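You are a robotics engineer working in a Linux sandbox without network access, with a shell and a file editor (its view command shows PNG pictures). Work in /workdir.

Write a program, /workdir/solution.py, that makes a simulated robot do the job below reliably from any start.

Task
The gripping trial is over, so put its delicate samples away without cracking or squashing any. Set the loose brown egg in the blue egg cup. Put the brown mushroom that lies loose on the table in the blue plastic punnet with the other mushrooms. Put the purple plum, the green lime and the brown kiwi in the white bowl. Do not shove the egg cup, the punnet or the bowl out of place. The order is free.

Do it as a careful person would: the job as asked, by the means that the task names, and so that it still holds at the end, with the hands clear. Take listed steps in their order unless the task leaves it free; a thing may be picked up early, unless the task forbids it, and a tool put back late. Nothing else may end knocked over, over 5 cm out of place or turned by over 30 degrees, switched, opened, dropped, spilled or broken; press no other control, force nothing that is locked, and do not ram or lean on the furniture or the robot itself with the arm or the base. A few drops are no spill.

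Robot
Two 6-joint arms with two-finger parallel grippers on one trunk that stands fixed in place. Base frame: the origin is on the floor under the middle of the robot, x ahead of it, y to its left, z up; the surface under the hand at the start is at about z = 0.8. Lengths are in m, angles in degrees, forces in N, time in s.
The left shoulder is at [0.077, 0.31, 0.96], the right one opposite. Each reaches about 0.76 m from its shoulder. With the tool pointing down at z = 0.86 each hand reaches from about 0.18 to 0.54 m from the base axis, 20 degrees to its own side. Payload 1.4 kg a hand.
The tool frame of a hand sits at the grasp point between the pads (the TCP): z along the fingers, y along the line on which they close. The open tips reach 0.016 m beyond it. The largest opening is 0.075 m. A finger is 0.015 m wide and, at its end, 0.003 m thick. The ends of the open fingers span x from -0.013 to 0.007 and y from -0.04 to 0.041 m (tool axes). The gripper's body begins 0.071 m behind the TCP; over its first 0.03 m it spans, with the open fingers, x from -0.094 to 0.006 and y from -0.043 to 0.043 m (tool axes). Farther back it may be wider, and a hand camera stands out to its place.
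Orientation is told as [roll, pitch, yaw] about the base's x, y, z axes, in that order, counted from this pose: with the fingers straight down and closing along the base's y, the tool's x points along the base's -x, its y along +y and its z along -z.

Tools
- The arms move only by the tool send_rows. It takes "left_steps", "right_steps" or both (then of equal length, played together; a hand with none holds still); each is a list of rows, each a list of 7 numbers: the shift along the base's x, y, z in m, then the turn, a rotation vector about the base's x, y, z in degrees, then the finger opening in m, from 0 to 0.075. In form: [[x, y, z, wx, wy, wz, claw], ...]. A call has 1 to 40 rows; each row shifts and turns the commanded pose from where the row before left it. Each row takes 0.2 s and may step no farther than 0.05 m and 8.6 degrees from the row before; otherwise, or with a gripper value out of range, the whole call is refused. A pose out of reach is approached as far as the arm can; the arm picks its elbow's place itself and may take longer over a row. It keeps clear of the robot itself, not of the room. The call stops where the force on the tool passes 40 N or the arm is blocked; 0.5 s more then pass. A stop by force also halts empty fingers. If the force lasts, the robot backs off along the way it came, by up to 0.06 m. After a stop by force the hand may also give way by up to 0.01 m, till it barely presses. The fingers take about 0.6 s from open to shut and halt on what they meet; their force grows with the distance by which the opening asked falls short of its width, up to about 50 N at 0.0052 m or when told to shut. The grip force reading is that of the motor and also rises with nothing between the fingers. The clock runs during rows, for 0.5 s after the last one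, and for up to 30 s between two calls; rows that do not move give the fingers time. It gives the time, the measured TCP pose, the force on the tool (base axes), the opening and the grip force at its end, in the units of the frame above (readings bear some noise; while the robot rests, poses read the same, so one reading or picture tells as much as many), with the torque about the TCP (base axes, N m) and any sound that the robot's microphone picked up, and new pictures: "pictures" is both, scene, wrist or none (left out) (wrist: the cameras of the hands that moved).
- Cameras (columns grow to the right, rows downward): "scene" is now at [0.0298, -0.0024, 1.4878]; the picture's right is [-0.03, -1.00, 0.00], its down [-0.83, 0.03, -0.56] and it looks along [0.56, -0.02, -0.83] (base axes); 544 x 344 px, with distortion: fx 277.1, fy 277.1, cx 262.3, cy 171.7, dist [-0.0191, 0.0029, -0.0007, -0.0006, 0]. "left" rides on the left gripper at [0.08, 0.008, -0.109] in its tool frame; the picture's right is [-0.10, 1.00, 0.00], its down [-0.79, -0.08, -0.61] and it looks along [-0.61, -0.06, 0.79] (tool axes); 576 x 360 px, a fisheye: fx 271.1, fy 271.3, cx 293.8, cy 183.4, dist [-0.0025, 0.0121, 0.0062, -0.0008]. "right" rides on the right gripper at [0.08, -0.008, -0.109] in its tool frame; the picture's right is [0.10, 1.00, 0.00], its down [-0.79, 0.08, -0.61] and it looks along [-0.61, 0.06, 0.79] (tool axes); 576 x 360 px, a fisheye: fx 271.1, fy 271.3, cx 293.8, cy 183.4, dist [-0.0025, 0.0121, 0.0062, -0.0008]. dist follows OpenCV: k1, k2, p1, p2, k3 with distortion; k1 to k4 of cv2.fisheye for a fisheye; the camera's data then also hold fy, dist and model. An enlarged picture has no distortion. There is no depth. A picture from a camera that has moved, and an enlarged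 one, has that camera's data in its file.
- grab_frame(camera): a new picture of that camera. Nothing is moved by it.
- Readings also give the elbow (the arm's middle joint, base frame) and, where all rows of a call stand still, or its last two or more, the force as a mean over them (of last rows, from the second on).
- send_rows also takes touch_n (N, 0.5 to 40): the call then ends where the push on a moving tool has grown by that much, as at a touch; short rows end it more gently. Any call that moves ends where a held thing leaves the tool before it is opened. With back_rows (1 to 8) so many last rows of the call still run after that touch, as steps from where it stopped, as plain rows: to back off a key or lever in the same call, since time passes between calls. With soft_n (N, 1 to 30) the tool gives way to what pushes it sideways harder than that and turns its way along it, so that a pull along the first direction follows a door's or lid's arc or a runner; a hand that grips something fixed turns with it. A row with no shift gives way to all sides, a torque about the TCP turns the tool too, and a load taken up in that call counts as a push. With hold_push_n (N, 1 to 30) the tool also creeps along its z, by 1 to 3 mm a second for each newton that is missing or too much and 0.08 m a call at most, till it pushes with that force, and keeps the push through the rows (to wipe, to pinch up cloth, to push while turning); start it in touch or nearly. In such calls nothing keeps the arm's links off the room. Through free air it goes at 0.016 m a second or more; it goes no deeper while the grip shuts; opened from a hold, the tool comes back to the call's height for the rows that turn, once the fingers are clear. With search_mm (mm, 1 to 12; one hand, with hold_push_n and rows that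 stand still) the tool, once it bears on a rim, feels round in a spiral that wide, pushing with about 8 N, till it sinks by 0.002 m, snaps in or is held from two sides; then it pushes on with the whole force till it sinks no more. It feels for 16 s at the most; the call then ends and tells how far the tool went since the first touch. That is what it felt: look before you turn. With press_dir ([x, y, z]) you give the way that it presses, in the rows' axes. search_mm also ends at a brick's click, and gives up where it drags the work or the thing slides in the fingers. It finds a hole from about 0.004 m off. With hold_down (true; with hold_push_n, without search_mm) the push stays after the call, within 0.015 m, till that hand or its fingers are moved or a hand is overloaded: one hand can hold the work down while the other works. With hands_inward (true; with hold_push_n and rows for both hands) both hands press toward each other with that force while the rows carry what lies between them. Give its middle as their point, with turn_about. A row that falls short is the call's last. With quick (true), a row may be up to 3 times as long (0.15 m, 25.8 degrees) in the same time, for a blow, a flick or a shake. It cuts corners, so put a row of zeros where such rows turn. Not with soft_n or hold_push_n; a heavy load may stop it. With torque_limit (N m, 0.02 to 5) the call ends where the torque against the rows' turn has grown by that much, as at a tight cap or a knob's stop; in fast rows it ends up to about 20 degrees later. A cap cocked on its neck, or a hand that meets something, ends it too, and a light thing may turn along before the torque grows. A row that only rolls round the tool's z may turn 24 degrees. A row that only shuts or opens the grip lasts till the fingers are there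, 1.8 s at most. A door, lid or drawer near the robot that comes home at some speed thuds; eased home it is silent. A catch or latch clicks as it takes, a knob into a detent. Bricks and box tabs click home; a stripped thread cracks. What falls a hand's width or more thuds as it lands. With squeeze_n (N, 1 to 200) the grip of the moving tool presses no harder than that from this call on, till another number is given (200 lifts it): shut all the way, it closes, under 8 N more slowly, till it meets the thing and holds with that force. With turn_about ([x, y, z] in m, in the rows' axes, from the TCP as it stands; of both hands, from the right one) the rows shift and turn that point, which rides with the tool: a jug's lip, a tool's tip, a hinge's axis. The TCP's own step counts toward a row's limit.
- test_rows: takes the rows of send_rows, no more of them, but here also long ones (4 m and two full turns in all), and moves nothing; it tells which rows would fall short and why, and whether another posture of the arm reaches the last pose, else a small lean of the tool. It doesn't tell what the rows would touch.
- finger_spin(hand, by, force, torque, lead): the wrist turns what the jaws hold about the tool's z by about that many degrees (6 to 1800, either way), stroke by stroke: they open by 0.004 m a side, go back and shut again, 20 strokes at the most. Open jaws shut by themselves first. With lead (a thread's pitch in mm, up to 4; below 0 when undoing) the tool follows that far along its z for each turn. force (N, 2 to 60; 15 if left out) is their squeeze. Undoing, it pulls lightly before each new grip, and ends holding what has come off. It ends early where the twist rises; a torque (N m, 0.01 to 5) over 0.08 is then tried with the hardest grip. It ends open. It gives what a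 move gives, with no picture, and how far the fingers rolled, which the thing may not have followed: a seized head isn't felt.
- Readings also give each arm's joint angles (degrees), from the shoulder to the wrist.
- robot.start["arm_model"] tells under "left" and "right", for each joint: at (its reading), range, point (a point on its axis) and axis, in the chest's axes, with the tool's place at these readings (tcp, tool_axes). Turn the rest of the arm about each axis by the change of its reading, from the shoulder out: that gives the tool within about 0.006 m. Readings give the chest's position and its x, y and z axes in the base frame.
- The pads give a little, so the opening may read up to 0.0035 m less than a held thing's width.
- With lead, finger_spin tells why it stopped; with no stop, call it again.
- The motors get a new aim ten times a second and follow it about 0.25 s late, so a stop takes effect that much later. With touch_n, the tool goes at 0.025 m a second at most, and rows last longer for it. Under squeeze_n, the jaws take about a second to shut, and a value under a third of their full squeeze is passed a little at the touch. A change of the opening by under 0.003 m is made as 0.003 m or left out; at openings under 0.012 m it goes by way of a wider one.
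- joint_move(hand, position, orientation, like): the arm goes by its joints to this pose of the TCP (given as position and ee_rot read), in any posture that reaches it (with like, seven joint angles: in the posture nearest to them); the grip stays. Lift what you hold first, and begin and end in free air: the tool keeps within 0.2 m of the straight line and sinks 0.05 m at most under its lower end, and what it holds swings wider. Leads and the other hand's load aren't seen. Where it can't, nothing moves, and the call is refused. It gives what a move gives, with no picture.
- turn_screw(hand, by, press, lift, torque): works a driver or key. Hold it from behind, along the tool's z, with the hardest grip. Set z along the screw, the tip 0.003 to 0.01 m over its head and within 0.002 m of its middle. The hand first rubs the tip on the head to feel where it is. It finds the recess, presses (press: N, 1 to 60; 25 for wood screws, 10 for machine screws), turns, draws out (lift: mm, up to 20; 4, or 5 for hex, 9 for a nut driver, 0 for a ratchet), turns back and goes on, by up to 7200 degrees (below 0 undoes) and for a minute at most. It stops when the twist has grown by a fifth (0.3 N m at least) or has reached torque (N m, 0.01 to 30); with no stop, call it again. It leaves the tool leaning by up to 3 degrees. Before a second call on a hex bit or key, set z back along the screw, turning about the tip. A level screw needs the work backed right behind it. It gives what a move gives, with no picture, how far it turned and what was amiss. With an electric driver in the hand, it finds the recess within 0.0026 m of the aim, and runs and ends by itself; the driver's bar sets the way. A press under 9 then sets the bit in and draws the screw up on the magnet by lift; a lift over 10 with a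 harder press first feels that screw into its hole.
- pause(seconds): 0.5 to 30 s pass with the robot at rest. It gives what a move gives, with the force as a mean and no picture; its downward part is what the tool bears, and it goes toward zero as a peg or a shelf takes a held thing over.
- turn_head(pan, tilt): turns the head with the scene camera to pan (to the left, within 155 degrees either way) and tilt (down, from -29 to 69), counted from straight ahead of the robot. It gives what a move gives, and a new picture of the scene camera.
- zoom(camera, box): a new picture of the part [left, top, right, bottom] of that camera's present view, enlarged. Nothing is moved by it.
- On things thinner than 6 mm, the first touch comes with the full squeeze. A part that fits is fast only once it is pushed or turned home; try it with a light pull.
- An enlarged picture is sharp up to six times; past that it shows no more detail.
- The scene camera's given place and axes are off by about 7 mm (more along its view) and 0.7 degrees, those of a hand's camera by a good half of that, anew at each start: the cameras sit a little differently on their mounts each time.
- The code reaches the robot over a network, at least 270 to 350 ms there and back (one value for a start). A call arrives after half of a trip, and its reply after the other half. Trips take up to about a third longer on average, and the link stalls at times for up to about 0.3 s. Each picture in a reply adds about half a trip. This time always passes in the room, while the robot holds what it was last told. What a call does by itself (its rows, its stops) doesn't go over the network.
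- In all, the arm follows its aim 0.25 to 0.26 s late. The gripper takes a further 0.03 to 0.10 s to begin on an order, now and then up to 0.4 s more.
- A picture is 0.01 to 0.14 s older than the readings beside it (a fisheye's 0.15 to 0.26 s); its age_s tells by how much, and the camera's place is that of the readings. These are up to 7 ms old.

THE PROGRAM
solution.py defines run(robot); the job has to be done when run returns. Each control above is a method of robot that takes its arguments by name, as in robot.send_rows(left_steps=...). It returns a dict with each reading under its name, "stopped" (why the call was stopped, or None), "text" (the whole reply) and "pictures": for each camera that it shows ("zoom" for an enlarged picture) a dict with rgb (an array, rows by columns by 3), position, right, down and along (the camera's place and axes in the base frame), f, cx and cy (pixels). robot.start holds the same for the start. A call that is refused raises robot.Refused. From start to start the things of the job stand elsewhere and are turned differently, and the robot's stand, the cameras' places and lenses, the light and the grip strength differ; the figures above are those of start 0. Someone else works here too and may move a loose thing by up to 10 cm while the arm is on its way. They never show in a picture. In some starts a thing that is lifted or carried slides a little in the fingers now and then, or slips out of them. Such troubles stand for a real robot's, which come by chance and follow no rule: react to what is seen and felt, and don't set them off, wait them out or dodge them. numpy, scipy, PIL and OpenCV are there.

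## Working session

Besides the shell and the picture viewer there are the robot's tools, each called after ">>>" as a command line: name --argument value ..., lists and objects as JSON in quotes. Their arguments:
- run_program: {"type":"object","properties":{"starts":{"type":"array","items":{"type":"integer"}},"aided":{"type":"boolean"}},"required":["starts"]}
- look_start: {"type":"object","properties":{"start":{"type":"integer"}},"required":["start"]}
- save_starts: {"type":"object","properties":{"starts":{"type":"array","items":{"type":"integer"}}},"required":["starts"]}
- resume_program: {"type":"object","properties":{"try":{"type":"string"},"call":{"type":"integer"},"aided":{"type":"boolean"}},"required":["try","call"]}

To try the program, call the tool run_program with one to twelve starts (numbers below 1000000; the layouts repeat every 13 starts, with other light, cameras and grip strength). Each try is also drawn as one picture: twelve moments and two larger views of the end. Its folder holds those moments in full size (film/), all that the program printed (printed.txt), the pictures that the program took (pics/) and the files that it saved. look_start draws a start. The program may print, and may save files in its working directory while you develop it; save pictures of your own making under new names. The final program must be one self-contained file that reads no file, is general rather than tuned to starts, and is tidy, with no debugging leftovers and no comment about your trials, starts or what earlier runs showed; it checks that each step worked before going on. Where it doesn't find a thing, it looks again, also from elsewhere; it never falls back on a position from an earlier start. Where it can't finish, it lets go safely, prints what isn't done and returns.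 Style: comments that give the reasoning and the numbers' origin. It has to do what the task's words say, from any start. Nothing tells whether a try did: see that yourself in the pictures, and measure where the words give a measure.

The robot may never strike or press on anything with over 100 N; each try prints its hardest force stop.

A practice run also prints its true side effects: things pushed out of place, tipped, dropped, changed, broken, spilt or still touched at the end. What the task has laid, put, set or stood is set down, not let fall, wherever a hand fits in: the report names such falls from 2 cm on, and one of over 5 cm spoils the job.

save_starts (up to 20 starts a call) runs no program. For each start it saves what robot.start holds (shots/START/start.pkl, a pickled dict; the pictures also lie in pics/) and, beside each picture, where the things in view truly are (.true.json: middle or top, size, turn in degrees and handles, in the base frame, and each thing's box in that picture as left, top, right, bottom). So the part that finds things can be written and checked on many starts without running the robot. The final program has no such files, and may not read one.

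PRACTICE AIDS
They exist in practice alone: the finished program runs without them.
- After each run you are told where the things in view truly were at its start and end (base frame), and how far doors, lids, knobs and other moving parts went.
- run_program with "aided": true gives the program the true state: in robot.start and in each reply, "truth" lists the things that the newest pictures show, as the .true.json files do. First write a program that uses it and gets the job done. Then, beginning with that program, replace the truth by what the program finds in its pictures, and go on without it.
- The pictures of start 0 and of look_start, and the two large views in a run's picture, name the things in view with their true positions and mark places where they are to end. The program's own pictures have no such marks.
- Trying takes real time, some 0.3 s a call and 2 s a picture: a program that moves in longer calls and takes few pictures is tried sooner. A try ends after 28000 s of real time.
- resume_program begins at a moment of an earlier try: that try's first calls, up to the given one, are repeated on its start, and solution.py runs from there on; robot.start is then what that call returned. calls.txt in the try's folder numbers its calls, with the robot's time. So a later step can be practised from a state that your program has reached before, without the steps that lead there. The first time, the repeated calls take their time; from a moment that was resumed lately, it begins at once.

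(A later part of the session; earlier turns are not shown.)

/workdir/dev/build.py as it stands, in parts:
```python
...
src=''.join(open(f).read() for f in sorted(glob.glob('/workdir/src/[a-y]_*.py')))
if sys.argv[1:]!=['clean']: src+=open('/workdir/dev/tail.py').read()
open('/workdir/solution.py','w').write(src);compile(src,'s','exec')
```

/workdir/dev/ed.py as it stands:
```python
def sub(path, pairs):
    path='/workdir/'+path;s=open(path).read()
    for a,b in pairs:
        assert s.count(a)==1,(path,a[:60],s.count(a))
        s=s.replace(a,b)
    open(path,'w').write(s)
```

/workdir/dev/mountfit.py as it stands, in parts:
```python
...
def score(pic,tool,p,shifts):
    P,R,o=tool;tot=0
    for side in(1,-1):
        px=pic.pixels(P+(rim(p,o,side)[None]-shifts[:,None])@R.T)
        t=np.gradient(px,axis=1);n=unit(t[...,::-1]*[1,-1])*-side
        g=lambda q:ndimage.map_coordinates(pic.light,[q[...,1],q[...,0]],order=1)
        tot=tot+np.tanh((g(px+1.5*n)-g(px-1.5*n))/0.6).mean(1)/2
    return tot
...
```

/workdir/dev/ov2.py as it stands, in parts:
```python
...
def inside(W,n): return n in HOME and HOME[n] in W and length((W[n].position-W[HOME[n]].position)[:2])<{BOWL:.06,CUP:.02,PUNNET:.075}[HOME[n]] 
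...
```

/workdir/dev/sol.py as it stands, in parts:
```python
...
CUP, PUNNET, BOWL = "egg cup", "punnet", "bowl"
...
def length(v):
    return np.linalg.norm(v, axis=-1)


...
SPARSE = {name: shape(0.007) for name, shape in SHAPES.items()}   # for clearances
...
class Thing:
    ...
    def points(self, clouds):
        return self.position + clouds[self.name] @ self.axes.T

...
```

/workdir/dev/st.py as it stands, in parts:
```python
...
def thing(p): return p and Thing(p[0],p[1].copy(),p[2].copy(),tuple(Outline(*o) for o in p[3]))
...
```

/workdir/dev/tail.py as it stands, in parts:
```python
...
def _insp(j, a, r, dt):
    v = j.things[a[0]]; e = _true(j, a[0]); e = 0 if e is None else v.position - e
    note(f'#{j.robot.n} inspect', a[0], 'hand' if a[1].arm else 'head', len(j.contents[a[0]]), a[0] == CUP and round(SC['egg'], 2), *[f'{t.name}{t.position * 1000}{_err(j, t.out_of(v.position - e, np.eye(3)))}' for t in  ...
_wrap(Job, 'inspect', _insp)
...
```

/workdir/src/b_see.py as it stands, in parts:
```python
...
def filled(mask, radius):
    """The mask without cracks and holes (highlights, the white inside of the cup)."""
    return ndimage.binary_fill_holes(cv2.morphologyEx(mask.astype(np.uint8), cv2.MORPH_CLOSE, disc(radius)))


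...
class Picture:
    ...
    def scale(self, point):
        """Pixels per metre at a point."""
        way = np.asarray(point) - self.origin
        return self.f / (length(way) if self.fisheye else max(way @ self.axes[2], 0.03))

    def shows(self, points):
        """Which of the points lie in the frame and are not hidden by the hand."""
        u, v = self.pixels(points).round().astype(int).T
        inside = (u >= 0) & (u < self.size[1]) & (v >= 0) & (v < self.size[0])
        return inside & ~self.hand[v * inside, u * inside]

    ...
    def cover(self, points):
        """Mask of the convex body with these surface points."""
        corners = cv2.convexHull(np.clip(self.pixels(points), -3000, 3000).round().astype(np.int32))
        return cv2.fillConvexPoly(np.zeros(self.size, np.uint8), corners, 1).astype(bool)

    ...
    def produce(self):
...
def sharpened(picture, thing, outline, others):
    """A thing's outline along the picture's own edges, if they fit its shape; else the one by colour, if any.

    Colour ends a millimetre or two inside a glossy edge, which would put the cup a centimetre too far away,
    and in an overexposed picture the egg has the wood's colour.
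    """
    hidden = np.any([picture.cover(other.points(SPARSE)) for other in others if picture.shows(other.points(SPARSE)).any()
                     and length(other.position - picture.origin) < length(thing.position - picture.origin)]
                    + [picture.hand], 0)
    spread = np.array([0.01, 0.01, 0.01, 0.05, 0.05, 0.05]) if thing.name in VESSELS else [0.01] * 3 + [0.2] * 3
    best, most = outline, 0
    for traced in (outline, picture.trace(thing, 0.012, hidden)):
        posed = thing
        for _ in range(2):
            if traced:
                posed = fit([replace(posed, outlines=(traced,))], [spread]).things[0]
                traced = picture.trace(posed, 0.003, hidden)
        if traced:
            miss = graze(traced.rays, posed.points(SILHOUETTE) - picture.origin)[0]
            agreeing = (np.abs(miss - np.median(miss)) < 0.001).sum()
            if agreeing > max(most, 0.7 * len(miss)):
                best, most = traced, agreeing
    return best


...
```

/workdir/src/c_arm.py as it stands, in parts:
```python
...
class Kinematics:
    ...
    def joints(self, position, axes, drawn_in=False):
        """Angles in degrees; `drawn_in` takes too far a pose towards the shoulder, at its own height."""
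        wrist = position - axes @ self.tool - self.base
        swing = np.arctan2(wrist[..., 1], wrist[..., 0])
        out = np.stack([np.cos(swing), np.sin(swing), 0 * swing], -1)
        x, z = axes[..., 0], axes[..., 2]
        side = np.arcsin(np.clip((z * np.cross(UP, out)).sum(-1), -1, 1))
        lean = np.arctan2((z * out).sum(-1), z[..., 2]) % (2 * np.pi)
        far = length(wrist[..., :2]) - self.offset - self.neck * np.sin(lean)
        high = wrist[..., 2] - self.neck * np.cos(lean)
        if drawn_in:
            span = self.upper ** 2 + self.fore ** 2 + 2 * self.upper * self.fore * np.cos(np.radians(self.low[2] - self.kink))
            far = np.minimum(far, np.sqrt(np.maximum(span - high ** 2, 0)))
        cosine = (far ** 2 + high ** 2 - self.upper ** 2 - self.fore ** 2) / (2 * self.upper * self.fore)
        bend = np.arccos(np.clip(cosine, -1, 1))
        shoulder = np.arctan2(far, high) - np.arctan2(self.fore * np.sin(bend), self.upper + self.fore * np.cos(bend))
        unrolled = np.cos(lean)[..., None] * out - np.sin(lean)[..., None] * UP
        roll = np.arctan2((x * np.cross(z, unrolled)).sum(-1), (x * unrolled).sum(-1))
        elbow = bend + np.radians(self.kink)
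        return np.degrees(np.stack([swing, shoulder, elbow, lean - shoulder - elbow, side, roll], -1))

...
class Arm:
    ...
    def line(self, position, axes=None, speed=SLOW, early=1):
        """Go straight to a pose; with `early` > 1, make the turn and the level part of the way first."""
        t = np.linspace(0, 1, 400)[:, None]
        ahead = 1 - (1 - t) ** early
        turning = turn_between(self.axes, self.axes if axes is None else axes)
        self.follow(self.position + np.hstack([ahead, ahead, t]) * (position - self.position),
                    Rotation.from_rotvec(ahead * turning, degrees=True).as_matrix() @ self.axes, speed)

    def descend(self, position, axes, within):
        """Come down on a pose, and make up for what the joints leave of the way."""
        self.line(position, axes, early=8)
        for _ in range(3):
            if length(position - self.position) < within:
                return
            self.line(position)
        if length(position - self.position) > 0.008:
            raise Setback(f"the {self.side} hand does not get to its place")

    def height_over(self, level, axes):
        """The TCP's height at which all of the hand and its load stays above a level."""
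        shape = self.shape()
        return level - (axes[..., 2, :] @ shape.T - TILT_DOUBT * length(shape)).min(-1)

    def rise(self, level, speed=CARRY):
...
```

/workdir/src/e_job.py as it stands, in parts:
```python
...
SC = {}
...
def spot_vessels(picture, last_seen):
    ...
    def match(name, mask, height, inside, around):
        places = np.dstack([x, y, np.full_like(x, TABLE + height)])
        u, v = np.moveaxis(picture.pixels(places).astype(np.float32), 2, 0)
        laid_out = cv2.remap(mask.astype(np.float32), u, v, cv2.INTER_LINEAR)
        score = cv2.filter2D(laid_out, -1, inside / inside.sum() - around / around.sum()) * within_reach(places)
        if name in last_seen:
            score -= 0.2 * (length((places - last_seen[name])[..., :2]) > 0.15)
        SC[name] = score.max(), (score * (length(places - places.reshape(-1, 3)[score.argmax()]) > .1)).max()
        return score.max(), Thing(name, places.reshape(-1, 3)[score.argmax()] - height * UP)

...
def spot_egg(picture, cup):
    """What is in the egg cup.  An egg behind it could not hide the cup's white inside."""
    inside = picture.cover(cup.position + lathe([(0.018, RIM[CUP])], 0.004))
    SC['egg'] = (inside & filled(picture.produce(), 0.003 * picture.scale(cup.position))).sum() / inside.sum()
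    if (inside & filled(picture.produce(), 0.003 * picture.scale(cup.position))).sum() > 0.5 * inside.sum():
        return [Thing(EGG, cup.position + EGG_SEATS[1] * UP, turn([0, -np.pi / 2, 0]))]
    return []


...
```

```bash
cd /workdir/dev; python - <<'E'
from ed import sub
sub('src/c_arm.py',[('''        """Come down on a pose, and make up for what the joints leave of the way."""
        self.line(position, axes, early=8)
        for _ in range(3):
            if length(position - self.position) < within:
                return
            self.line(position)
        if length(position - self.position) > 0.008:
''','''        """Come down on a pose, and make up for what the joints leave of the way.

        If that brings the hand no lower, it has landed: more would only make the soft wrist give way sideways.
        """
        self.line(position, axes, early=8)
        for _ in range(3):
            excess = self.position - position
            if length(excess) < within:
                return
            self.line(position)
            if excess[2] > 0.002 and (self.position - position)[2] > 0.75 * excess[2]:
                break
        if length((self.position - position) / [0.008, 0.008, 0.012]) > 1:
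'''),
('''            span = self.upper ** 2 + self.fore ** 2 + 2 * self.upper * self.fore * np.cos(np.radians(self.low[2] - self.kink))
            far = np.minimum(far, np.sqrt(np.maximum(span - high ** 2, 0)))
''','''            span = abs(self.upper + self.fore * np.exp(1j * np.radians(self.low[2] - self.kink)))
            far = np.minimum(far, np.sqrt(np.maximum(span ** 2 - high ** 2, 0)))
''')])
sub('src/b_see.py',[('''    hidden = np.any([picture.cover(other.points(SPARSE)) for other in others if picture.shows(other.points(SPARSE)).any()
                     and length(other.position - picture.origin) < length(thing.position - picture.origin)]
                    + [picture.hand], 0)
''','''    nearer = [other.points(SPARSE) for other in others
              if length(other.position - picture.origin) < length(thing.position - picture.origin)]
    hidden = np.any([picture.cover(points) for points in nearer if picture.shows(points).any()] + [picture.hand], 0)
''')])
sub('src/e_job.py',[("SC = {}\n",""),("        SC[name] = score.max(), (score * (length(places - places.reshape(-1, 3)[score.argmax()]) > .1)).max()\n",""),
("    SC['egg'] = (inside & filled(picture.produce(), 0.003 * picture.scale(cup.position))).sum() / inside.sum()\n","")])
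sub('dev/tail.py',[(" a[0] == CUP and round(SC['egg'], 2),","")])
E
python build.py; cat plan.py | head -40; cat bw2.py; time python bw2.py 2>&1 | tail -30
```

```text
from lib import *
class R0:
    def __init__(s,k): s.start=pickle.load(open(f'/workdir/shots/{k}/start.pkl','rb'))
def hpr(R):
    e = Rotation.from_matrix(R @ DOWN.T).as_euler('ZXY', degrees=True); return np.array([e[0], -e[2], e[1]]).round(0).astype(int)
def truth(k):
    W={}
    for j in (k%13,k%13+13,k%13+26):
      for t in json.load(open(f'/workdir/shots/{j}/pics/000_scene.true.json'))['things']:
        if t['name'] in NM and NM[t['name']] not in W:
            T=list(true_things([t]).values())[0];n=T.name;h=d=0
            if n==EGG: h,d=t['yaw']-90,t['tilt']-90
            elif 'corners' in t:
                c=np.array(t['corners']);e=max(c[1]-c[0],c[2]-c[1],key=np.linalg.norm);h=np.degrees(np.arctan2(e[1],e[0]));d=90*(n==PLUM)
            T.axes=Rotation.from_euler('ZY',[h,d],degrees=True).as_matrix();W[n]=T
    return W
FILL=[Thing(FILLING,np.array([x,y,19])/1000) for x,y in((-22,63),(20,35),(-25,-61),(5,-25),(42,-30))]
def job_of(k):
    job=Job(R0(k));job.things=truth(k);job.contents={PUNNET:list(FILL),BOWL:[],CUP:[]};return job
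if __name__=='__main__':
  for k in range(13):
    job=job_of(k);s=f'{k}'
    for name in HOME:
        if name not in job.things or HOME[name] not in job.things: s+=f' {name}?';continue
        t0=time.process_time();c=[job.cost_with(a,name) for a in job.arms];dt=time.process_time()-t0;arm=job.arms[np.argmin(c)];s+=f' | {name[:4]} {arm.side[0]}{min(c):.0f}'
        if not np.isfinite(min(c)): s+=f' g{min(job.grasps(a,name).least() for a in job.arms):.0f}';continue
        P,A=job.grasps(arm,name).best('');held=job.things.pop(name).into(P,A)
        if job.placings(arm,held).least()>60: s+=" REGRASP";continue
        P2,A2=job.placings(arm,held).best("");t=held.out_of(P2,A2).into(job.things[HOME[name]].position,np.eye(3));job.contents[HOME[name]].append(t)
        s+=f' {hpr(A) if name==EGG else hpr(A)[1]}>{hpr(A2) if name==EGG else hpr(A2)[1]} {(t.position*1000).round().astype(int)}'
    print(s,f'{dt:.1f}s')
  a=job.arms[0]
  for x,h,p in((.42,0,20),(.52,-55,35)): print(a.slack(np.array([x,.28,1.0]),orientations([h],[p])[0]))
  print(a.slack(np.array([.26,.62,.98]),orientations([55],[12])[0]))
from plan import *
def sim(k,dx):
    job=job_of(k);job.contents[BOWL]=[];s=f'{k}+{dx}';H=[];job.things[BOWL].position=job.things[BOWL].position+[dx,0,0];job.things[PUNNET].position=job.things[PUNNET].position+[dx,0,0]
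    for i,name in enumerate((KIWI,LIME,PLUM,MUSHROOM)):
        c=[job.cost_with(a,name) for a in job.arms];arm=job.arms[np.argmin(c)]
        P,A=job.grasps(arm,name).best('');held=job.things.pop(name).into(P,A)
        try: P2,A2=job.placings(arm,held).best('')
        except Setback: s+=' | NONE';continue
        t=held.out_of(P2,A2).into(job.things[HOME[name]].position,np.eye(3));p=t.position.copy()
        if i==0: t.position=np.r_[p[:2]*min(1,.019/(length(p[:2])+1e-9)),.034];t.axes=turn(np.arctan2(t.axes[1,0],t.axes[0,0])*UP)
        elif i<3:
            T=Terrain([Thing(BOWL,TABLE*UP)]+[x.out_of(TABLE*UP,np.eye(3)) for x in job.contents[BOWL]],TABLE*UP);g=grid(.046,.046,.002);g=g[length(g)<.047]
            z=np.arange(.03,.1,.001);rest=z[(T.distance(g[:,None]+(z+TABLE)[:,None]*UP)>=.0235).argmax(1)]
            j=(rest+.3*length(g[:,:2]-p[:2])).argmin();t.position=np.r_[g[j,:2],rest[j]]
        job.contents[HOME[name]].append(t)
        s+=f' | {arm.side[0]}{hpr(A2)[:2]} s{arm.slack(P2,A2):.0f} {(p*1000).round().astype(int)}>{t.position[2]*1000:.0f}'
    print(s,'d=%.0f'%(1000*length((job.things[BOWL].position-job.arms[1].kinematics.base)[:2])))
for dx in(0,.02,.04,.06,.08): sim(1,dx)
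1+0 | r[17 52] s14 [24  6 44]>34 | r[ 2 44] s25 [-36   0  60]>45 | r[17 52] s26 [  6 -30  78]>55 | l[-1 44] s21 [-25  10  35]>35 d=646
1+0.02 | r[17 44] s12 [-24  -6  53]>34 | r[17 60] s10 [36  6 63]>47 | r[17 60] s28 [-6 30 76]>55 | l[-1 44] s11 [-30  10  37]>37 d=665
1+0.04 | r[16 52] s20 [-24  -6  57]>34 | r[16 60] s17 [ 12 -30  75]>45 | r[16 60] s18 [-6 30 76]>55 | l[-15  52] s16 [-20  20  43]>43 d=684
1+0.06 | r[16 52] s6 [-24  -6  57]>34 | r[16 60] s16 [ -6 -30  79]>45 | r[16 60] s13 [-18  30  76]>57 | l[-15  52] s9 [-30  20  50]>50 d=703
1+0.08 | r[15 60] s13 [-24 -12  65]>34 | r[15 60] s10 [-30  18  79]>53 | r[15 60] s15 [-24 -36  82]>30 | l[ 1 60] s14 [-30  40  58]>58 d=722
real	0m18.836s
user	0m18.238s
sys	0m0.788s
```

>>> run_program --starts '[24,17,22,27,40,41,42,43,44,45,46,47]' --aided true

```text
start 24: the program ran to its end; ended at 285 s after 162 calls; force stops 0; side effects: none; picture: runs/014_start24/film.png
truly, at the start (base frame, m): egg middle [0.613, 0.182, 0.825], turned -68.0 degrees; egg cup middle [0.6, 0.29, 0.831], turned 50.0 degrees; brown mushroom middle [0.474, 0.111, 0.819], turned -130.0 degrees; mushroom punnet middle [0.588, 0.069, 0.825], turned -90.0 degrees; plum middle [0.561, -0.411, 0.827]; cereal bowl middle [0.578, -0.16, 0.834], turned -90.0 degrees; lime middle [0.456, -0.344, 0.824]; kiwi middle [0.448, -0.156, 0.823]; small brown mushroom middle [0.566, 0.132, 0.82], turned 109.0 degrees; white mushroom middle [0.608, 0.104, 0.819], turned 10.0 degrees; small brown mushroom middle [0.593, 0.045, 0.82], turned 43.0 degrees; small brown mushroom middle [0.562, 0.008, 0.821], turned -50.0 degrees; white mushroom middle [0.63, 0.039, 0.818], turned -133.0 degrees
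truly, at the end (base frame, m): egg middle [0.6, 0.291, 0.868], turned -67.0 degrees; egg cup middle [0.6, 0.29, 0.831], turned 50.0 degrees; brown mushroom middle [0.563, 0.077, 0.823], turned 73.0 degrees; mushroom punnet middle [0.588, 0.069, 0.825], turned -90.0 degrees; plum middle [0.587, -0.194, 0.849]; cereal bowl middle [0.578, -0.16, 0.834], turned -90.0 degrees; lime middle [0.543, -0.169, 0.85]; kiwi middle [0.593, -0.146, 0.835]
truly, parts that move: force gauge slides from 0 (shut) to 65 (open) mm: -0 at the start, -0 to -0 on the way, -0 at the end; left soft finger upper link turns from 0 (shut) to 40 (open) degrees: -0.1 at the start, -0.1 to -0.1 on the way, -0.1 at the end; left soft finger tip turns from 0 (shut) to 40 (open) degrees: -0 at the start, -0 to -0 on the way, -0 at the end; left soft finger lower link turns from 0 (shut) to 40 (open) degrees: -0.1 at the start, -0.1 to -0.1 on the way, -0.1 at the end; left soft finger root turns from 0 (shut) to 40 (open) degrees: -0.2 at the start, -0.2 to -0.2 on the way, -0.2 at the end; air pump switch slides from 0 (shut) to 16 (open) mm: 0 at the start, 0 to 0 on the way, 0 at the end; right soft finger tip turns from 0 (shut) to 40 (open) degrees: -0 at the start, -0 to -0 on the way, -0 at the end; right soft finger upper link turns from 0 (shut) to 40 (open) degrees: -0.1 at the start, -0.1 to -0.1 on the way, -0.1 at the end
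the mushroom is not where it was; looking again
the kiwi is in the bowl
the lime is in the bowl
the plum is in the bowl
the mushroom is in the punnet
the egg is in the egg cup

start 17: the program ran to its end; ended at 290 s after 152 calls; force stops 0; side effects: none; picture: runs/014_start17/film.png
truly, at the start (base frame, m): egg middle [0.412, 0.438, 0.819], turned -73.0 degrees; egg cup middle [0.432, 0.351, 0.831], turned -112.0 degrees; brown mushroom middle [0.435, 0.277, 0.819], turned -5.0 degrees; mushroom punnet middle [0.54, 0.153, 0.825], turned -90.0 degrees; plum middle [0.505, -0.223, 0.827]; cereal bowl middle [0.53, -0.09, 0.834], turned 90.0 degrees; lime middle [0.468, -0.334, 0.824]; kiwi middle [0.395, 0.055, 0.823]; small brown mushroom middle [0.518, 0.216, 0.82], turned 109.0 degrees; white mushroom middle [0.56, 0.188, 0.819], turned 10.0 degrees; small brown mushroom middle [0.545, 0.128, 0.82], turned 42.0 degrees; small brown mushroom middle [0.515, 0.092, 0.821], turned -50.0 degrees; white mushroom middle [0.582, 0.123, 0.818], turned -132.0 degrees
truly, at the end (base frame, m): egg middle [0.432, 0.351, 0.869], turned -30.0 degrees; egg cup middle [0.432, 0.351, 0.831], turned -112.0 degrees; brown mushroom middle [0.507, 0.157, 0.823], turned 58.0 degrees; mushroom punnet middle [0.54, 0.153, 0.825], turned -90.0 degrees; plum middle [0.492, -0.07, 0.859]; cereal bowl middle [0.53, -0.09, 0.834], turned 90.0 degrees; lime middle [0.514, -0.122, 0.853]; kiwi middle [0.54, -0.073, 0.834]; force gauge middle [0.511, -0.88, 1.042], slid to -0.0 (shut 0.0, open 0.065)
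truly, parts that move: force gauge slides from 0 (shut) to 65 (open) mm: -0 at the start, -0 to -0 on the way, -0 at the end; left soft finger upper link turns from 0 (shut) to 40 (open) degrees: -0.1 at the start, -0.1 to -0.1 on the way, -0.1 at the end; left soft finger tip turns from 0 (shut) to 40 (open) degrees: -0 at the start, -0 to -0 on the way, -0 at the end; left soft finger lower link turns from 0 (shut) to 40 (open) degrees: -0.1 at the start, -0.1 to -0.1 on the way, -0.1 at the end; left soft finger root turns from 0 (shut) to 40 (open) degrees: -0.2 at the start, -0.2 to -0.2 on the way, -0.2 at the end
the kiwi is in the bowl
the lime is in the bowl
the plum is in the bowl
the mushroom is in the punnet
the egg is in the egg cup

start 22: the program ran to its end; ended at 287 s after 146 calls; force stops 0; side effects: none; picture: runs/014_start22/film.png
truly, at the start (base frame, m): egg middle [0.462, 0.287, 0.819], turned -23.0 degrees; egg cup middle [0.417, 0.415, 0.831], turned -15.0 degrees; brown mushroom middle [0.386, 0.092, 0.819], turned -98.0 degrees; mushroom punnet middle [0.505, 0.169, 0.825], turned -90.0 degrees; plum middle [0.497, -0.268, 0.827]; cereal bowl middle [0.495, -0.06, 0.834], turned -90.0 degrees; lime middle [0.373, -0.223, 0.824]; kiwi middle [0.367, 0.011, 0.823]; small brown mushroom middle [0.483, 0.232, 0.82], turned 110.0 degrees; small brown mushroom middle [0.48, 0.108, 0.821], turned -50.0 degrees; white mushroom middle [0.525, 0.204, 0.819], turned 11.0 degrees; left soft finger upper link middle [0.705, -0.603, 0.885], turned to -0.1 degrees (shut 0.0, open 40.0); left soft finger lower link middle [0.705, -0.603, 0.862], turned to -0.1 degrees (shut 0.0, open 40.0); left soft finger tip middle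 [0.705, -0.604, 0.908], turned to -0.0 degrees (shut 0.0, open 40.0); left soft finger root middle [0.705, -0.603, 0.839], turned to -0.2 degrees (shut 0.0, open 40.0); small foam sheet middle [0.825, -0.304, 0.802], turned -90.0 degrees
truly, at the end (base frame, m): egg middle [0.416, 0.414, 0.859], turned -10.0 degrees; egg cup middle [0.416, 0.414, 0.831], turned -18.0 degrees; brown mushroom middle [0.484, 0.173, 0.824], turned 21.0 degrees; mushroom punnet middle [0.505, 0.169, 0.825], turned -90.0 degrees; plum middle [0.509, -0.021, 0.853]; cereal bowl middle [0.495, -0.06, 0.834], turned -90.0 degrees; lime middle [0.461, -0.052, 0.85]; kiwi middle [0.515, -0.072, 0.835]; force gauge middle [0.511, -0.83, 1.042], slid to -0.0 (shut 0.0, open 0.065)
truly, parts that move: left soft finger upper link turns from 0 (shut) to 40 (open) degrees: -0.1 at the start, -0.1 to -0.1 on the way, -0.1 at the end; left soft finger lower link turns from 0 (shut) to 40 (open) degrees: -0.1 at the start, -0.1 to -0.1 on the way, -0.1 at the end; left soft finger tip turns from 0 (shut) to 40 (open) degrees: -0 at the start, -0 to -0 on the way, -0 at the end; left soft finger root turns from 0 (shut) to 40 (open) degrees: -0.2 at the start, -0.2 to -0.2 on the way, -0.2 at the end; force gauge slides from 0 (shut) to 65 (open) mm: -0 at the start, -0 to -0 on the way, -0 at the end
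the kiwi is in the bowl
the lime is in the bowl
the plum is in the bowl
the mushroom is in the punnet
the egg is in the egg cup

start 27: the program ran to its end; ended at 262 s after 152 calls; force stops 0; side effects: none; picture: runs/014_start27/film.png
truly, at the start (base frame, m): egg middle [0.606, 0.235, 0.819], turned 65.0 degrees; egg cup middle [0.597, 0.389, 0.831], turned -69.0 degrees; brown mushroom middle [0.554, 0.007, 0.819], turned 30.0 degrees; mushroom punnet middle [0.687, 0.12, 0.825], turned -90.0 degrees; plum middle [0.641, -0.36, 0.827]; cereal bowl middle [0.677, -0.11, 0.834], turned -90.0 degrees; lime middle [0.586, -0.282, 0.824]; kiwi middle [0.502, -0.09, 0.823]; small brown mushroom middle [0.665, 0.183, 0.82], turned 109.0 degrees; white mushroom middle [0.707, 0.155, 0.819], turned 10.0 degrees; small brown mushroom middle [0.662, 0.059, 0.821], turned -50.0 degrees; small brown mushroom middle [0.692, 0.095, 0.82], turned 42.0 degrees; white mushroom middle [0.729, 0.09, 0.818], turned -132.0 degrees
truly, at the end (base frame, m): egg middle [0.596, 0.391, 0.859], turned -34.0 degrees; egg cup middle [0.597, 0.391, 0.831], turned -70.0 degrees; brown mushroom middle [0.663, 0.131, 0.823], turned 51.0 degrees; mushroom punnet middle [0.687, 0.12, 0.825], turned -90.0 degrees; plum middle [0.68, -0.148, 0.858]; cereal bowl middle [0.677, -0.11, 0.834], turned -90.0 degrees; lime middle [0.643, -0.116, 0.849]; kiwi middle [0.697, -0.101, 0.835]; gauge power key middle [0.578, -0.864, 0.995], slid to -0.0 (shut 0.0, open 0.002); force gauge middle [0.611, -0.88, 1.042], slid to -0.0 (shut 0.0, open 0.065)
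truly, parts that move: force gauge slides from 0 (shut) to 65 (open) mm: -0 at the start, -0 to -0 on the way, -0 at the end; gauge power key slides from 0 (shut) to 2 (open) mm: -0 at the start, -0 to -0 on the way, -0 at the end; left soft finger upper link turns from 0 (shut) to 40 (open) degrees: -0.1 at the start, -0.1 to -0.1 on the way, -0.1 at the end; left soft finger tip turns from 0 (shut) to 40 (open) degrees: -0 at the start, -0 to -0 on the way, -0 at the end; left soft finger lower link turns from 0 (shut) to 40 (open) degrees: -0.1 at the start, -0.1 to -0.1 on the way, -0.1 at the end; left soft finger root turns from 0 (shut) to 40 (open) degrees: -0.2 at the start, -0.2 to -0.2 on the way, -0.2 at the end; right soft finger tip turns from 0 (shut) to 40 (open) degrees: -0 at the start, -0 to -0 on the way, -0 at the end; air pump switch slides from 0 (shut) to 16 (open) mm: 0 at the start, 0 to 0 on the way, 0 at the end
the kiwi is in the bowl
the lime is in the bowl
the plum is in the bowl
the mushroom is in the punnet
the egg is in the egg cup

start 40: the program ran to its end; ended at 264 s after 144 calls; force stops 0; side effects: none; picture: runs/014_start40/film.png
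truly, at the start (base frame, m): egg middle [0.606, 0.235, 0.819], turned 65.0 degrees; egg cup middle [0.597, 0.389, 0.831], turned -69.0 degrees; brown mushroom middle [0.554, 0.007, 0.819], turned 30.0 degrees; mushroom punnet middle [0.687, 0.12, 0.825], turned -90.0 degrees; plum middle [0.641, -0.36, 0.827]; cereal bowl middle [0.677, -0.11, 0.834], turned -90.0 degrees; lime middle [0.586, -0.282, 0.824]; kiwi middle [0.502, -0.09, 0.823]; small brown mushroom middle [0.665, 0.183, 0.82], turned 109.0 degrees; white mushroom middle [0.707, 0.155, 0.819], turned 10.0 degrees; small brown mushroom middle [0.662, 0.059, 0.821], turned -50.0 degrees; small brown mushroom middle [0.692, 0.095, 0.82], turned 42.0 degrees; white mushroom middle [0.729, 0.09, 0.818], turned -132.0 degrees
truly, at the end (base frame, m): egg middle [0.597, 0.389, 0.86], turned -176.0 degrees; egg cup middle [0.597, 0.389, 0.831], turned -69.0 degrees; brown mushroom middle [0.669, 0.131, 0.823], turned 34.0 degrees; mushroom punnet middle [0.687, 0.12, 0.825], turned -90.0 degrees; plum middle [0.678, -0.147, 0.851]; cereal bowl middle [0.677, -0.11, 0.834], turned -90.0 degrees; lime middle [0.645, -0.107, 0.841]; kiwi middle [0.701, -0.098, 0.837]; gauge power key middle [0.578, -0.864, 0.995], slid to -0.0 (shut 0.0, open 0.002); gauge zero key middle [0.578, -0.896, 0.995], slid to -0.0 (shut 0.0, open 0.002); force gauge middle [0.611, -0.88, 1.042], slid to -0.0 (shut 0.0, open 0.065)
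truly, parts that move: force gauge slides from 0 (shut) to 65 (open) mm: -0 at the start, -0 to -0 on the way, -0 at the end; gauge power key slides from 0 (shut) to 2 (open) mm: -0 at the start, -0 to -0 on the way, -0 at the end; gauge zero key slides from 0 (shut) to 2 (open) mm: -0 at the start, -0 to -0 on the way, -0 at the end; left soft finger upper link turns from 0 (shut) to 40 (open) degrees: -0.1 at the start, -0.1 to -0.1 on the way, -0.1 at the end; left soft finger tip turns from 0 (shut) to 40 (open) degrees: -0 at the start, -0 to -0 on the way, -0 at the end; left soft finger lower link turns from 0 (shut) to 40 (open) degrees: -0.1 at the start, -0.1 to -0.1 on the way, -0.1 at the end; left soft finger root turns from 0 (shut) to 40 (open) degrees: -0.2 at the start, -0.2 to -0.2 on the way, -0.2 at the end; right soft finger tip turns from 0 (shut) to 40 (open) degrees: -0 at the start, -0 to -0 on the way, -0 at the end
the kiwi is in the bowl
the lime is in the bowl
the plum is in the bowl
the mushroom is in the punnet
the egg is in the egg cup

start 41: the program ran to its end; ended at 276 s after 148 calls; force stops 0; side effects: none; picture: runs/014_start41/film.png
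truly, at the start (base frame, m): egg middle [0.507, 0.402, 0.819], turned -163.0 degrees; egg cup middle [0.618, 0.268, 0.831], turned 53.0 degrees; brown mushroom middle [0.421, 0.125, 0.819], turned -179.0 degrees; mushroom punnet middle [0.624, 0.12, 0.825], turned -90.0 degrees; plum middle [0.577, -0.343, 0.827]; cereal bowl middle [0.632, -0.064, 0.834], turned 2.0 degrees; lime middle [0.662, -0.272, 0.824]; kiwi middle [0.505, 0.064, 0.823]; small brown mushroom middle [0.599, 0.059, 0.821], turned -50.0 degrees
truly, at the end (base frame, m): egg middle [0.619, 0.267, 0.859], turned -106.0 degrees; egg cup middle [0.619, 0.268, 0.831], turned 54.0 degrees; brown mushroom middle [0.587, 0.133, 0.823], turned -151.0 degrees; mushroom punnet middle [0.624, 0.12, 0.825], turned -90.0 degrees; plum middle [0.639, -0.103, 0.856]; cereal bowl middle [0.632, -0.064, 0.834], turned 2.0 degrees; lime middle [0.595, -0.069, 0.852]; kiwi middle [0.649, -0.057, 0.834]; gauge power key middle [0.528, -0.864, 0.995], slid to -0.0 (shut 0.0, open 0.002); gauge zero key middle [0.528, -0.896, 0.995], slid to -0.0 (shut 0.0, open 0.002); force gauge middle [0.561, -0.88, 1.042], slid to -0.0 (shut 0.0, open 0.065)
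truly, parts that move: gauge power key slides from 0 (shut) to 2 (open) mm: -0 at the start, -0 to -0 on the way, -0 at the end; force gauge slides from 0 (shut) to 65 (open) mm: -0 at the start, -0 to -0 on the way, -0 at the end; left soft finger upper link turns from 0 (shut) to 40 (open) degrees: -0.1 at the start, -0.1 to -0.1 on the way, -0.1 at the end; left soft finger tip turns from 0 (shut) to 40 (open) degrees: -0 at the start, -0 to -0 on the way, -0 at the end; left soft finger lower link turns from 0 (shut) to 40 (open) degrees: -0.1 at the start, -0.1 to -0.1 on the way, -0.1 at the end; left soft finger root turns from 0 (shut) to 40 (open) degrees: -0.2 at the start, -0.2 to -0.2 on the way, -0.2 at the end; right soft finger lower link turns from 0 (shut) to 40 (open) degrees: -0.1 at the start, -0.1 to -0.1 on the way, -0.1 at the end; right soft finger upper link turns from 0 (shut) to 40 (open) degrees: -0.1 at the start, -0.1 to -0.1 on the way, -0.1 at the end
the kiwi is in the bowl
the lime is in the bowl
the plum is in the bowl
the mushroom is in the punnet
the egg is in the egg cup

start 42: the program ran to its end; ended at 300 s after 159 calls; force stops 0; side effects: none; picture: runs/014_start42/film.png
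truly, at the start (base frame, m): egg middle [0.626, 0.366, 0.82], turned -94.0 degrees; egg cup middle [0.639, 0.443, 0.831], turned -119.0 degrees; brown mushroom middle [0.525, 0.214, 0.819], turned -180.0 degrees; mushroom punnet middle [0.64, 0.151, 0.825], turned -90.0 degrees; plum middle [0.664, -0.316, 0.827]; cereal bowl middle [0.63, -0.079, 0.834], turned -90.0 degrees; lime middle [0.505, -0.101, 0.824]; kiwi middle [0.513, 0.046, 0.823]; small brown mushroom middle [0.618, 0.214, 0.82], turned 109.0 degrees; white mushroom middle [0.66, 0.186, 0.819], turned 10.0 degrees; small brown mushroom middle [0.615, 0.09, 0.821], turned -50.0 degrees; small brown mushroom middle [0.645, 0.126, 0.82], turned 42.0 degrees; white mushroom middle [0.682, 0.121, 0.818], turned -132.0 degrees
truly, at the end (base frame, m): egg middle [0.639, 0.448, 0.86], turned 142.0 degrees; egg cup middle [0.639, 0.447, 0.831], turned -121.0 degrees; brown mushroom middle [0.614, 0.162, 0.823], turned 158.0 degrees; mushroom punnet middle [0.64, 0.151, 0.825], turned -90.0 degrees; plum middle [0.626, -0.035, 0.863]; cereal bowl middle [0.63, -0.079, 0.834], turned -90.0 degrees; lime middle [0.6, -0.105, 0.848]; kiwi middle [0.644, -0.076, 0.832]; gauge power key middle [0.578, -0.864, 0.995], slid to -0.0 (shut 0.0, open 0.002); force gauge middle [0.611, -0.88, 1.042], slid to -0.0 (shut 0.0, open 0.065)
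truly, parts that move: force gauge slides from 0 (shut) to 65 (open) mm: -0 at the start, -0 to -0 on the way, -0 at the end; gauge power key slides from 0 (shut) to 2 (open) mm: -0 at the start, -0 to -0 on the way, -0 at the end; left soft finger upper link turns from 0 (shut) to 40 (open) degrees: -0.1 at the start, -0.1 to -0.1 on the way, -0.1 at the end; left soft finger tip turns from 0 (shut) to 40 (open) degrees: -0 at the start, -0 to -0 on the way, -0 at the end; left soft finger lower link turns from 0 (shut) to 40 (open) degrees: -0.1 at the start, -0.1 to -0.1 on the way, -0.1 at the end; left soft finger root turns from 0 (shut) to 40 (open) degrees: -0.2 at the start, -0.2 to -0.2 on the way, -0.2 at the end; air pump switch slides from 0 (shut) to 16 (open) mm: 0 at the start, 0 to 0 on the way, 0 at the end
the kiwi is in the bowl
the lime is in the bowl
the plum is in the bowl
the mushroom is in the punnet
the egg is in the egg cup

start 43: the program ran to its end; ended at 331 s after 161 calls; force stops 0; side effects: none; picture: runs/014_start43/film.png
truly, at the start (base frame, m): egg middle [0.412, 0.438, 0.819], turned -73.0 degrees; egg cup middle [0.432, 0.351, 0.831], turned -112.0 degrees; brown mushroom middle [0.435, 0.277, 0.819], turned -5.0 degrees; mushroom punnet middle [0.54, 0.153, 0.825], turned -90.0 degrees; plum middle [0.505, -0.223, 0.827]; cereal bowl middle [0.53, -0.09, 0.834], turned 90.0 degrees; lime middle [0.468, -0.334, 0.824]; kiwi middle [0.395, 0.055, 0.823]; small brown mushroom middle [0.518, 0.216, 0.82], turned 109.0 degrees; white mushroom middle [0.56, 0.188, 0.819], turned 10.0 degrees; small brown mushroom middle [0.545, 0.128, 0.82], turned 42.0 degrees; small brown mushroom middle [0.515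, 0.092, 0.821], turned -50.0 degrees; white mushroom middle [0.582, 0.123, 0.818], turned -132.0 degrees
truly, at the end (base frame, m): egg middle [0.431, 0.351, 0.868], turned -30.0 degrees; egg cup middle [0.432, 0.35, 0.831], turned -112.0 degrees; brown mushroom middle [0.51, 0.155, 0.823], turned 62.0 degrees; mushroom punnet middle [0.54, 0.153, 0.825], turned -90.0 degrees; plum middle [0.536, -0.127, 0.848]; cereal bowl middle [0.53, -0.09, 0.834], turned 90.0 degrees; lime middle [0.496, -0.095, 0.849]; kiwi middle [0.549, -0.078, 0.835]; force gauge middle [0.511, -0.88, 1.042], slid to -0.0 (shut 0.0, open 0.065)
truly, parts that move: left soft finger upper link turns from 0 (shut) to 40 (open) degrees: -0.1 at the start, -0.1 to -0.1 on the way, -0.1 at the end; left soft finger tip turns from 0 (shut) to 40 (open) degrees: -0 at the start, -0 to -0 on the way, -0 at the end; left soft finger lower link turns from 0 (shut) to 40 (open) degrees: -0.1 at the start, -0.1 to -0.1 on the way, -0.1 at the end; left soft finger root turns from 0 (shut) to 40 (open) degrees: -0.2 at the start, -0.2 to -0.2 on the way, -0.2 at the end; force gauge slides from 0 (shut) to 65 (open) mm: -0 at the start, -0 to -0 on the way, -0 at the end
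the egg cup is not where it was; looking again
the egg cup is not where it was; looking again
the kiwi is in the bowl
the lime is in the bowl
the plum is in the bowl
the mushroom is in the punnet
the egg is in the egg cup

start 44: the program ran to its end; ended at 262 s after 146 calls; force stops 0; side effects: none; picture: runs/014_start44/film.png
truly, at the start (base frame, m): egg middle [0.47, 0.333, 0.819], turned 2.0 degrees; egg cup middle [0.667, 0.366, 0.831], turned 27.0 degrees; brown mushroom middle [0.497, 0.241, 0.819], turned -6.0 degrees; mushroom punnet middle [0.622, 0.17, 0.825], turned -90.0 degrees; plum middle [0.666, -0.333, 0.827]; cereal bowl middle [0.574, -0.047, 0.834], turned 67.0 degrees; lime middle [0.475, -0.242, 0.824]; kiwi middle [0.451, 0.124, 0.823]; small brown mushroom middle [0.6, 0.233, 0.82], turned 109.0 degrees; white mushroom middle [0.642, 0.205, 0.819], turned 10.0 degrees; small brown mushroom middle [0.597, 0.109, 0.821], turned -50.0 degrees; small brown mushroom middle [0.627, 0.145, 0.82], turned 42.0 degrees; white mushroom middle [0.664, 0.14, 0.818], turned -132.0 degrees
truly, at the end (base frame, m): egg middle [0.667, 0.366, 0.86], turned -24.0 degrees; egg cup middle [0.667, 0.366, 0.831], turned 27.0 degrees; brown mushroom middle [0.587, 0.174, 0.822], turned 31.0 degrees; mushroom punnet middle [0.622, 0.17, 0.825], turned -90.0 degrees; plum middle [0.567, -0.006, 0.861]; cereal bowl middle [0.574, -0.047, 0.834], turned 67.0 degrees; lime middle [0.536, -0.05, 0.851]; kiwi middle [0.589, -0.045, 0.832]; force gauge middle [0.561, -0.83, 1.042], slid to -0.0 (shut 0.0, open 0.065)
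truly, parts that move: gauge power key slides from 0 (shut) to 2 (open) mm: -0 at the start, -0 to -0 on the way, -0 at the end; gauge zero key slides from 0 (shut) to 2 (open) mm: -0 at the start, -0 to -0 on the way, -0 at the end; force gauge slides from 0 (shut) to 65 (open) mm: -0 at the start, -0 to -0 on the way, -0 at the end; left soft finger tip turns from 0 (shut) to 40 (open) degrees: -0 at the start, -0 to -0 on the way, -0 at the end; left soft finger upper link turns from 0 (shut) to 40 (open) degrees: -0.1 at the start, -0.1 to -0.1 on the way, -0.1 at the end; left soft finger lower link turns from 0 (shut) to 40 (open) degrees: -0.1 at the start, -0.1 to -0.1 on the way, -0.1 at the end; left soft finger root turns from 0 (shut) to 40 (open) degrees: -0.2 at the start, -0.2 to -0.2 on the way, -0.2 at the end; air pump switch slides from 0 (shut) to 16 (open) mm: 0 at the start, 0 to 0 on the way, 0 at the end
the kiwi is in the bowl
the lime is in the bowl
the plum is in the bowl
the mushroom is in the punnet
the egg is in the egg cup

start 45: the program ran to its end; ended at 285 s after 150 calls; force stops 0; side effects: none; picture: runs/014_start45/film.png
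truly, at the start (base frame, m): egg middle [0.468, 0.318, 0.819], turned -148.0 degrees; egg cup middle [0.618, 0.282, 0.831], turned 63.0 degrees; brown mushroom middle [0.451, 0.044, 0.819], turned 145.0 degrees; mushroom punnet middle [0.59, 0.086, 0.825], turned -90.0 degrees; plum middle [0.631, -0.36, 0.827]; cereal bowl middle [0.58, -0.144, 0.834], turned -90.0 degrees; lime middle [0.541, -0.379, 0.824]; kiwi middle [0.434, -0.121, 0.823]; small brown mushroom middle [0.565, 0.025, 0.821], turned -50.0 degrees; small brown mushroom middle [0.595, 0.061, 0.82], turned 42.0 degrees; small brown mushroom middle [0.568, 0.149, 0.82], turned 109.0 degrees; white mushroom middle [0.632, 0.056, 0.818], turned -132.0 degrees
truly, at the end (base frame, m): egg middle [0.618, 0.282, 0.859], turned -45.0 degrees; egg cup middle [0.618, 0.282, 0.831], turned 63.0 degrees; brown mushroom middle [0.573, 0.097, 0.823], turned -161.0 degrees; mushroom punnet middle [0.59, 0.086, 0.825], turned -90.0 degrees; plum middle [0.562, -0.179, 0.857]; cereal bowl middle [0.58, -0.144, 0.834], turned -90.0 degrees; lime middle [0.551, -0.12, 0.854]; kiwi middle [0.596, -0.146, 0.833]; force gauge middle [0.561, -0.88, 1.042], slid to -0.0 (shut 0.0, open 0.065)
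truly, parts that move: left soft finger upper link turns from 0 (shut) to 40 (open) degrees: -0.1 at the start, -0.1 to -0.1 on the way, -0.1 at the end; left soft finger tip turns from 0 (shut) to 40 (open) degrees: -0 at the start, -0 to -0 on the way, -0 at the end; left soft finger lower link turns from 0 (shut) to 40 (open) degrees: -0.1 at the start, -0.1 to -0.1 on the way, -0.1 at the end; left soft finger root turns from 0 (shut) to 40 (open) degrees: -0.2 at the start, -0.2 to -0.2 on the way, -0.2 at the end; right soft finger tip turns from 0 (shut) to 40 (open) degrees: -0 at the start, -0 to -0 on the way, -0 at the end; right soft finger upper link turns from 0 (shut) to 40 (open) degrees: -0.1 at the start, -0.1 to -0.1 on the way, -0.1 at the end; right soft finger lower link turns from 0 (shut) to 40 (open) degrees: -0.1 at the start, -0.1 to -0.1 on the way, -0.1 at the end; right soft finger root turns from 0 (shut) to 40 (open) degrees: -0.2 at the start, -0.2 to -0.2 on the way, -0.2 at the end
the kiwi is in the bowl
the lime is in the bowl
the plum is in the bowl
the mushroom is in the punnet
the egg is in the egg cup

start 46: the program ran to its end; ended at 273 s after 149 calls; force stops 0; side effects: none; picture: runs/014_start46/film.png
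truly, at the start (base frame, m): egg middle [0.492, 0.46, 0.82], turned -160.0 degrees; egg cup middle [0.627, 0.36, 0.831], turned 133.0 degrees; brown mushroom middle [0.502, 0.121, 0.819], turned -30.0 degrees; mushroom punnet middle [0.64, 0.159, 0.825], turned -90.0 degrees; plum middle [0.604, -0.227, 0.827]; cereal bowl middle [0.642, -0.065, 0.834], turned -1.0 degrees; lime middle [0.506, -0.142, 0.824]; kiwi middle [0.5, -0.037, 0.823]; small brown mushroom middle [0.618, 0.222, 0.82], turned 109.0 degrees; white mushroom middle [0.66, 0.194, 0.819], turned 10.0 degrees; small brown mushroom middle [0.615, 0.098, 0.821], turned -50.0 degrees; small brown mushroom middle [0.645, 0.134, 0.82], turned 42.0 degrees; white mushroom middle [0.682, 0.129, 0.818], turned -132.0 degrees
truly, at the end (base frame, m): egg middle [0.628, 0.36, 0.86], turned -95.0 degrees; egg cup middle [0.627, 0.36, 0.831], turned 133.0 degrees; brown mushroom middle [0.604, 0.176, 0.822], turned -104.0 degrees; mushroom punnet middle [0.64, 0.159, 0.825], turned -90.0 degrees; plum middle [0.633, -0.101, 0.849]; cereal bowl middle [0.642, -0.065, 0.834], turned -1.0 degrees; lime middle [0.61, -0.059, 0.843]; kiwi middle [0.667, -0.059, 0.837]; force gauge middle [0.611, -0.88, 1.042], slid to -0.0 (shut 0.0, open 0.065)
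truly, parts that move: force gauge slides from 0 (shut) to 65 (open) mm: -0 at the start, -0 to -0 on the way, -0 at the end
the kiwi is in the bowl
the lime is in the bowl
the plum is in the bowl
the mushroom is in the punnet
the egg is in the egg cup

start 47: the program ran to its end; ended at 314 s after 185 calls; force stops 0; side effects: none; picture: runs/014_start47/film.png
truly, at the start (base frame, m): egg middle [0.485, 0.422, 0.82], turned -110.0 degrees; egg cup middle [0.639, 0.302, 0.831], turned -56.0 degrees; brown mushroom middle [0.423, 0.129, 0.819], turned 17.0 degrees; mushroom punnet middle [0.59, 0.162, 0.825], turned -90.0 degrees; plum middle [0.635, -0.335, 0.827]; cereal bowl middle [0.558, -0.155, 0.834], turned 15.0 degrees; lime middle [0.476, -0.36, 0.824]; kiwi middle [0.439, 0.015, 0.823]; small brown mushroom middle [0.568, 0.225, 0.82], turned 109.0 degrees; small brown mushroom middle [0.565, 0.101, 0.821], turned -50.0 degrees
truly, at the end (base frame, m): egg middle [0.638, 0.302, 0.859], turned -86.0 degrees; egg cup middle [0.639, 0.302, 0.831], turned -56.0 degrees; brown mushroom middle [0.563, 0.165, 0.823], turned 99.0 degrees; mushroom punnet middle [0.59, 0.162, 0.825], turned -90.0 degrees; plum middle [0.574, -0.187, 0.849]; cereal bowl middle [0.558, -0.155, 0.834], turned 15.0 degrees; lime middle [0.521, -0.162, 0.849]; kiwi middle [0.574, -0.14, 0.835]; force gauge middle [0.561, -0.88, 1.042], slid to -0.0 (shut 0.0, open 0.065)
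truly, parts that move: force gauge slides from 0 (shut) to 65 (open) mm: -0 at the start, -0 to -0 on the way, -0 at the end; left soft finger upper link turns from 0 (shut) to 40 (open) degrees: -0.1 at the start, -0.1 to -0.1 on the way, -0.1 at the end; left soft finger tip turns from 0 (shut) to 40 (open) degrees: -0 at the start, -0 to -0 on the way, -0 at the end; left soft finger lower link turns from 0 (shut) to 40 (open) degrees: -0.1 at the start, -0.1 to -0.1 on the way, -0.1 at the end; left soft finger root turns from 0 (shut) to 40 (open) degrees: -0.2 at the start, -0.2 to -0.2 on the way, -0.2 at the end; air pump switch slides from 0 (shut) to 16 (open) mm: 0 at the start, 0 to 0 on the way, 0 at the end; right soft finger tip turns from 0 (shut) to 40 (open) degrees: -0 at the start, -0 to -0 on the way, -0 at the end; right soft finger upper link turns from 0 (shut) to 40 (open) degrees: -0.1 at the start, -0.1 to -0.1 on the way, -0.1 at the end
the mushroom is not where it was; looking again
the kiwi is in the bowl
the lime is in the bowl
the plum is in the bowl
the mushroom is in the punnet
the egg is in the egg cup
```

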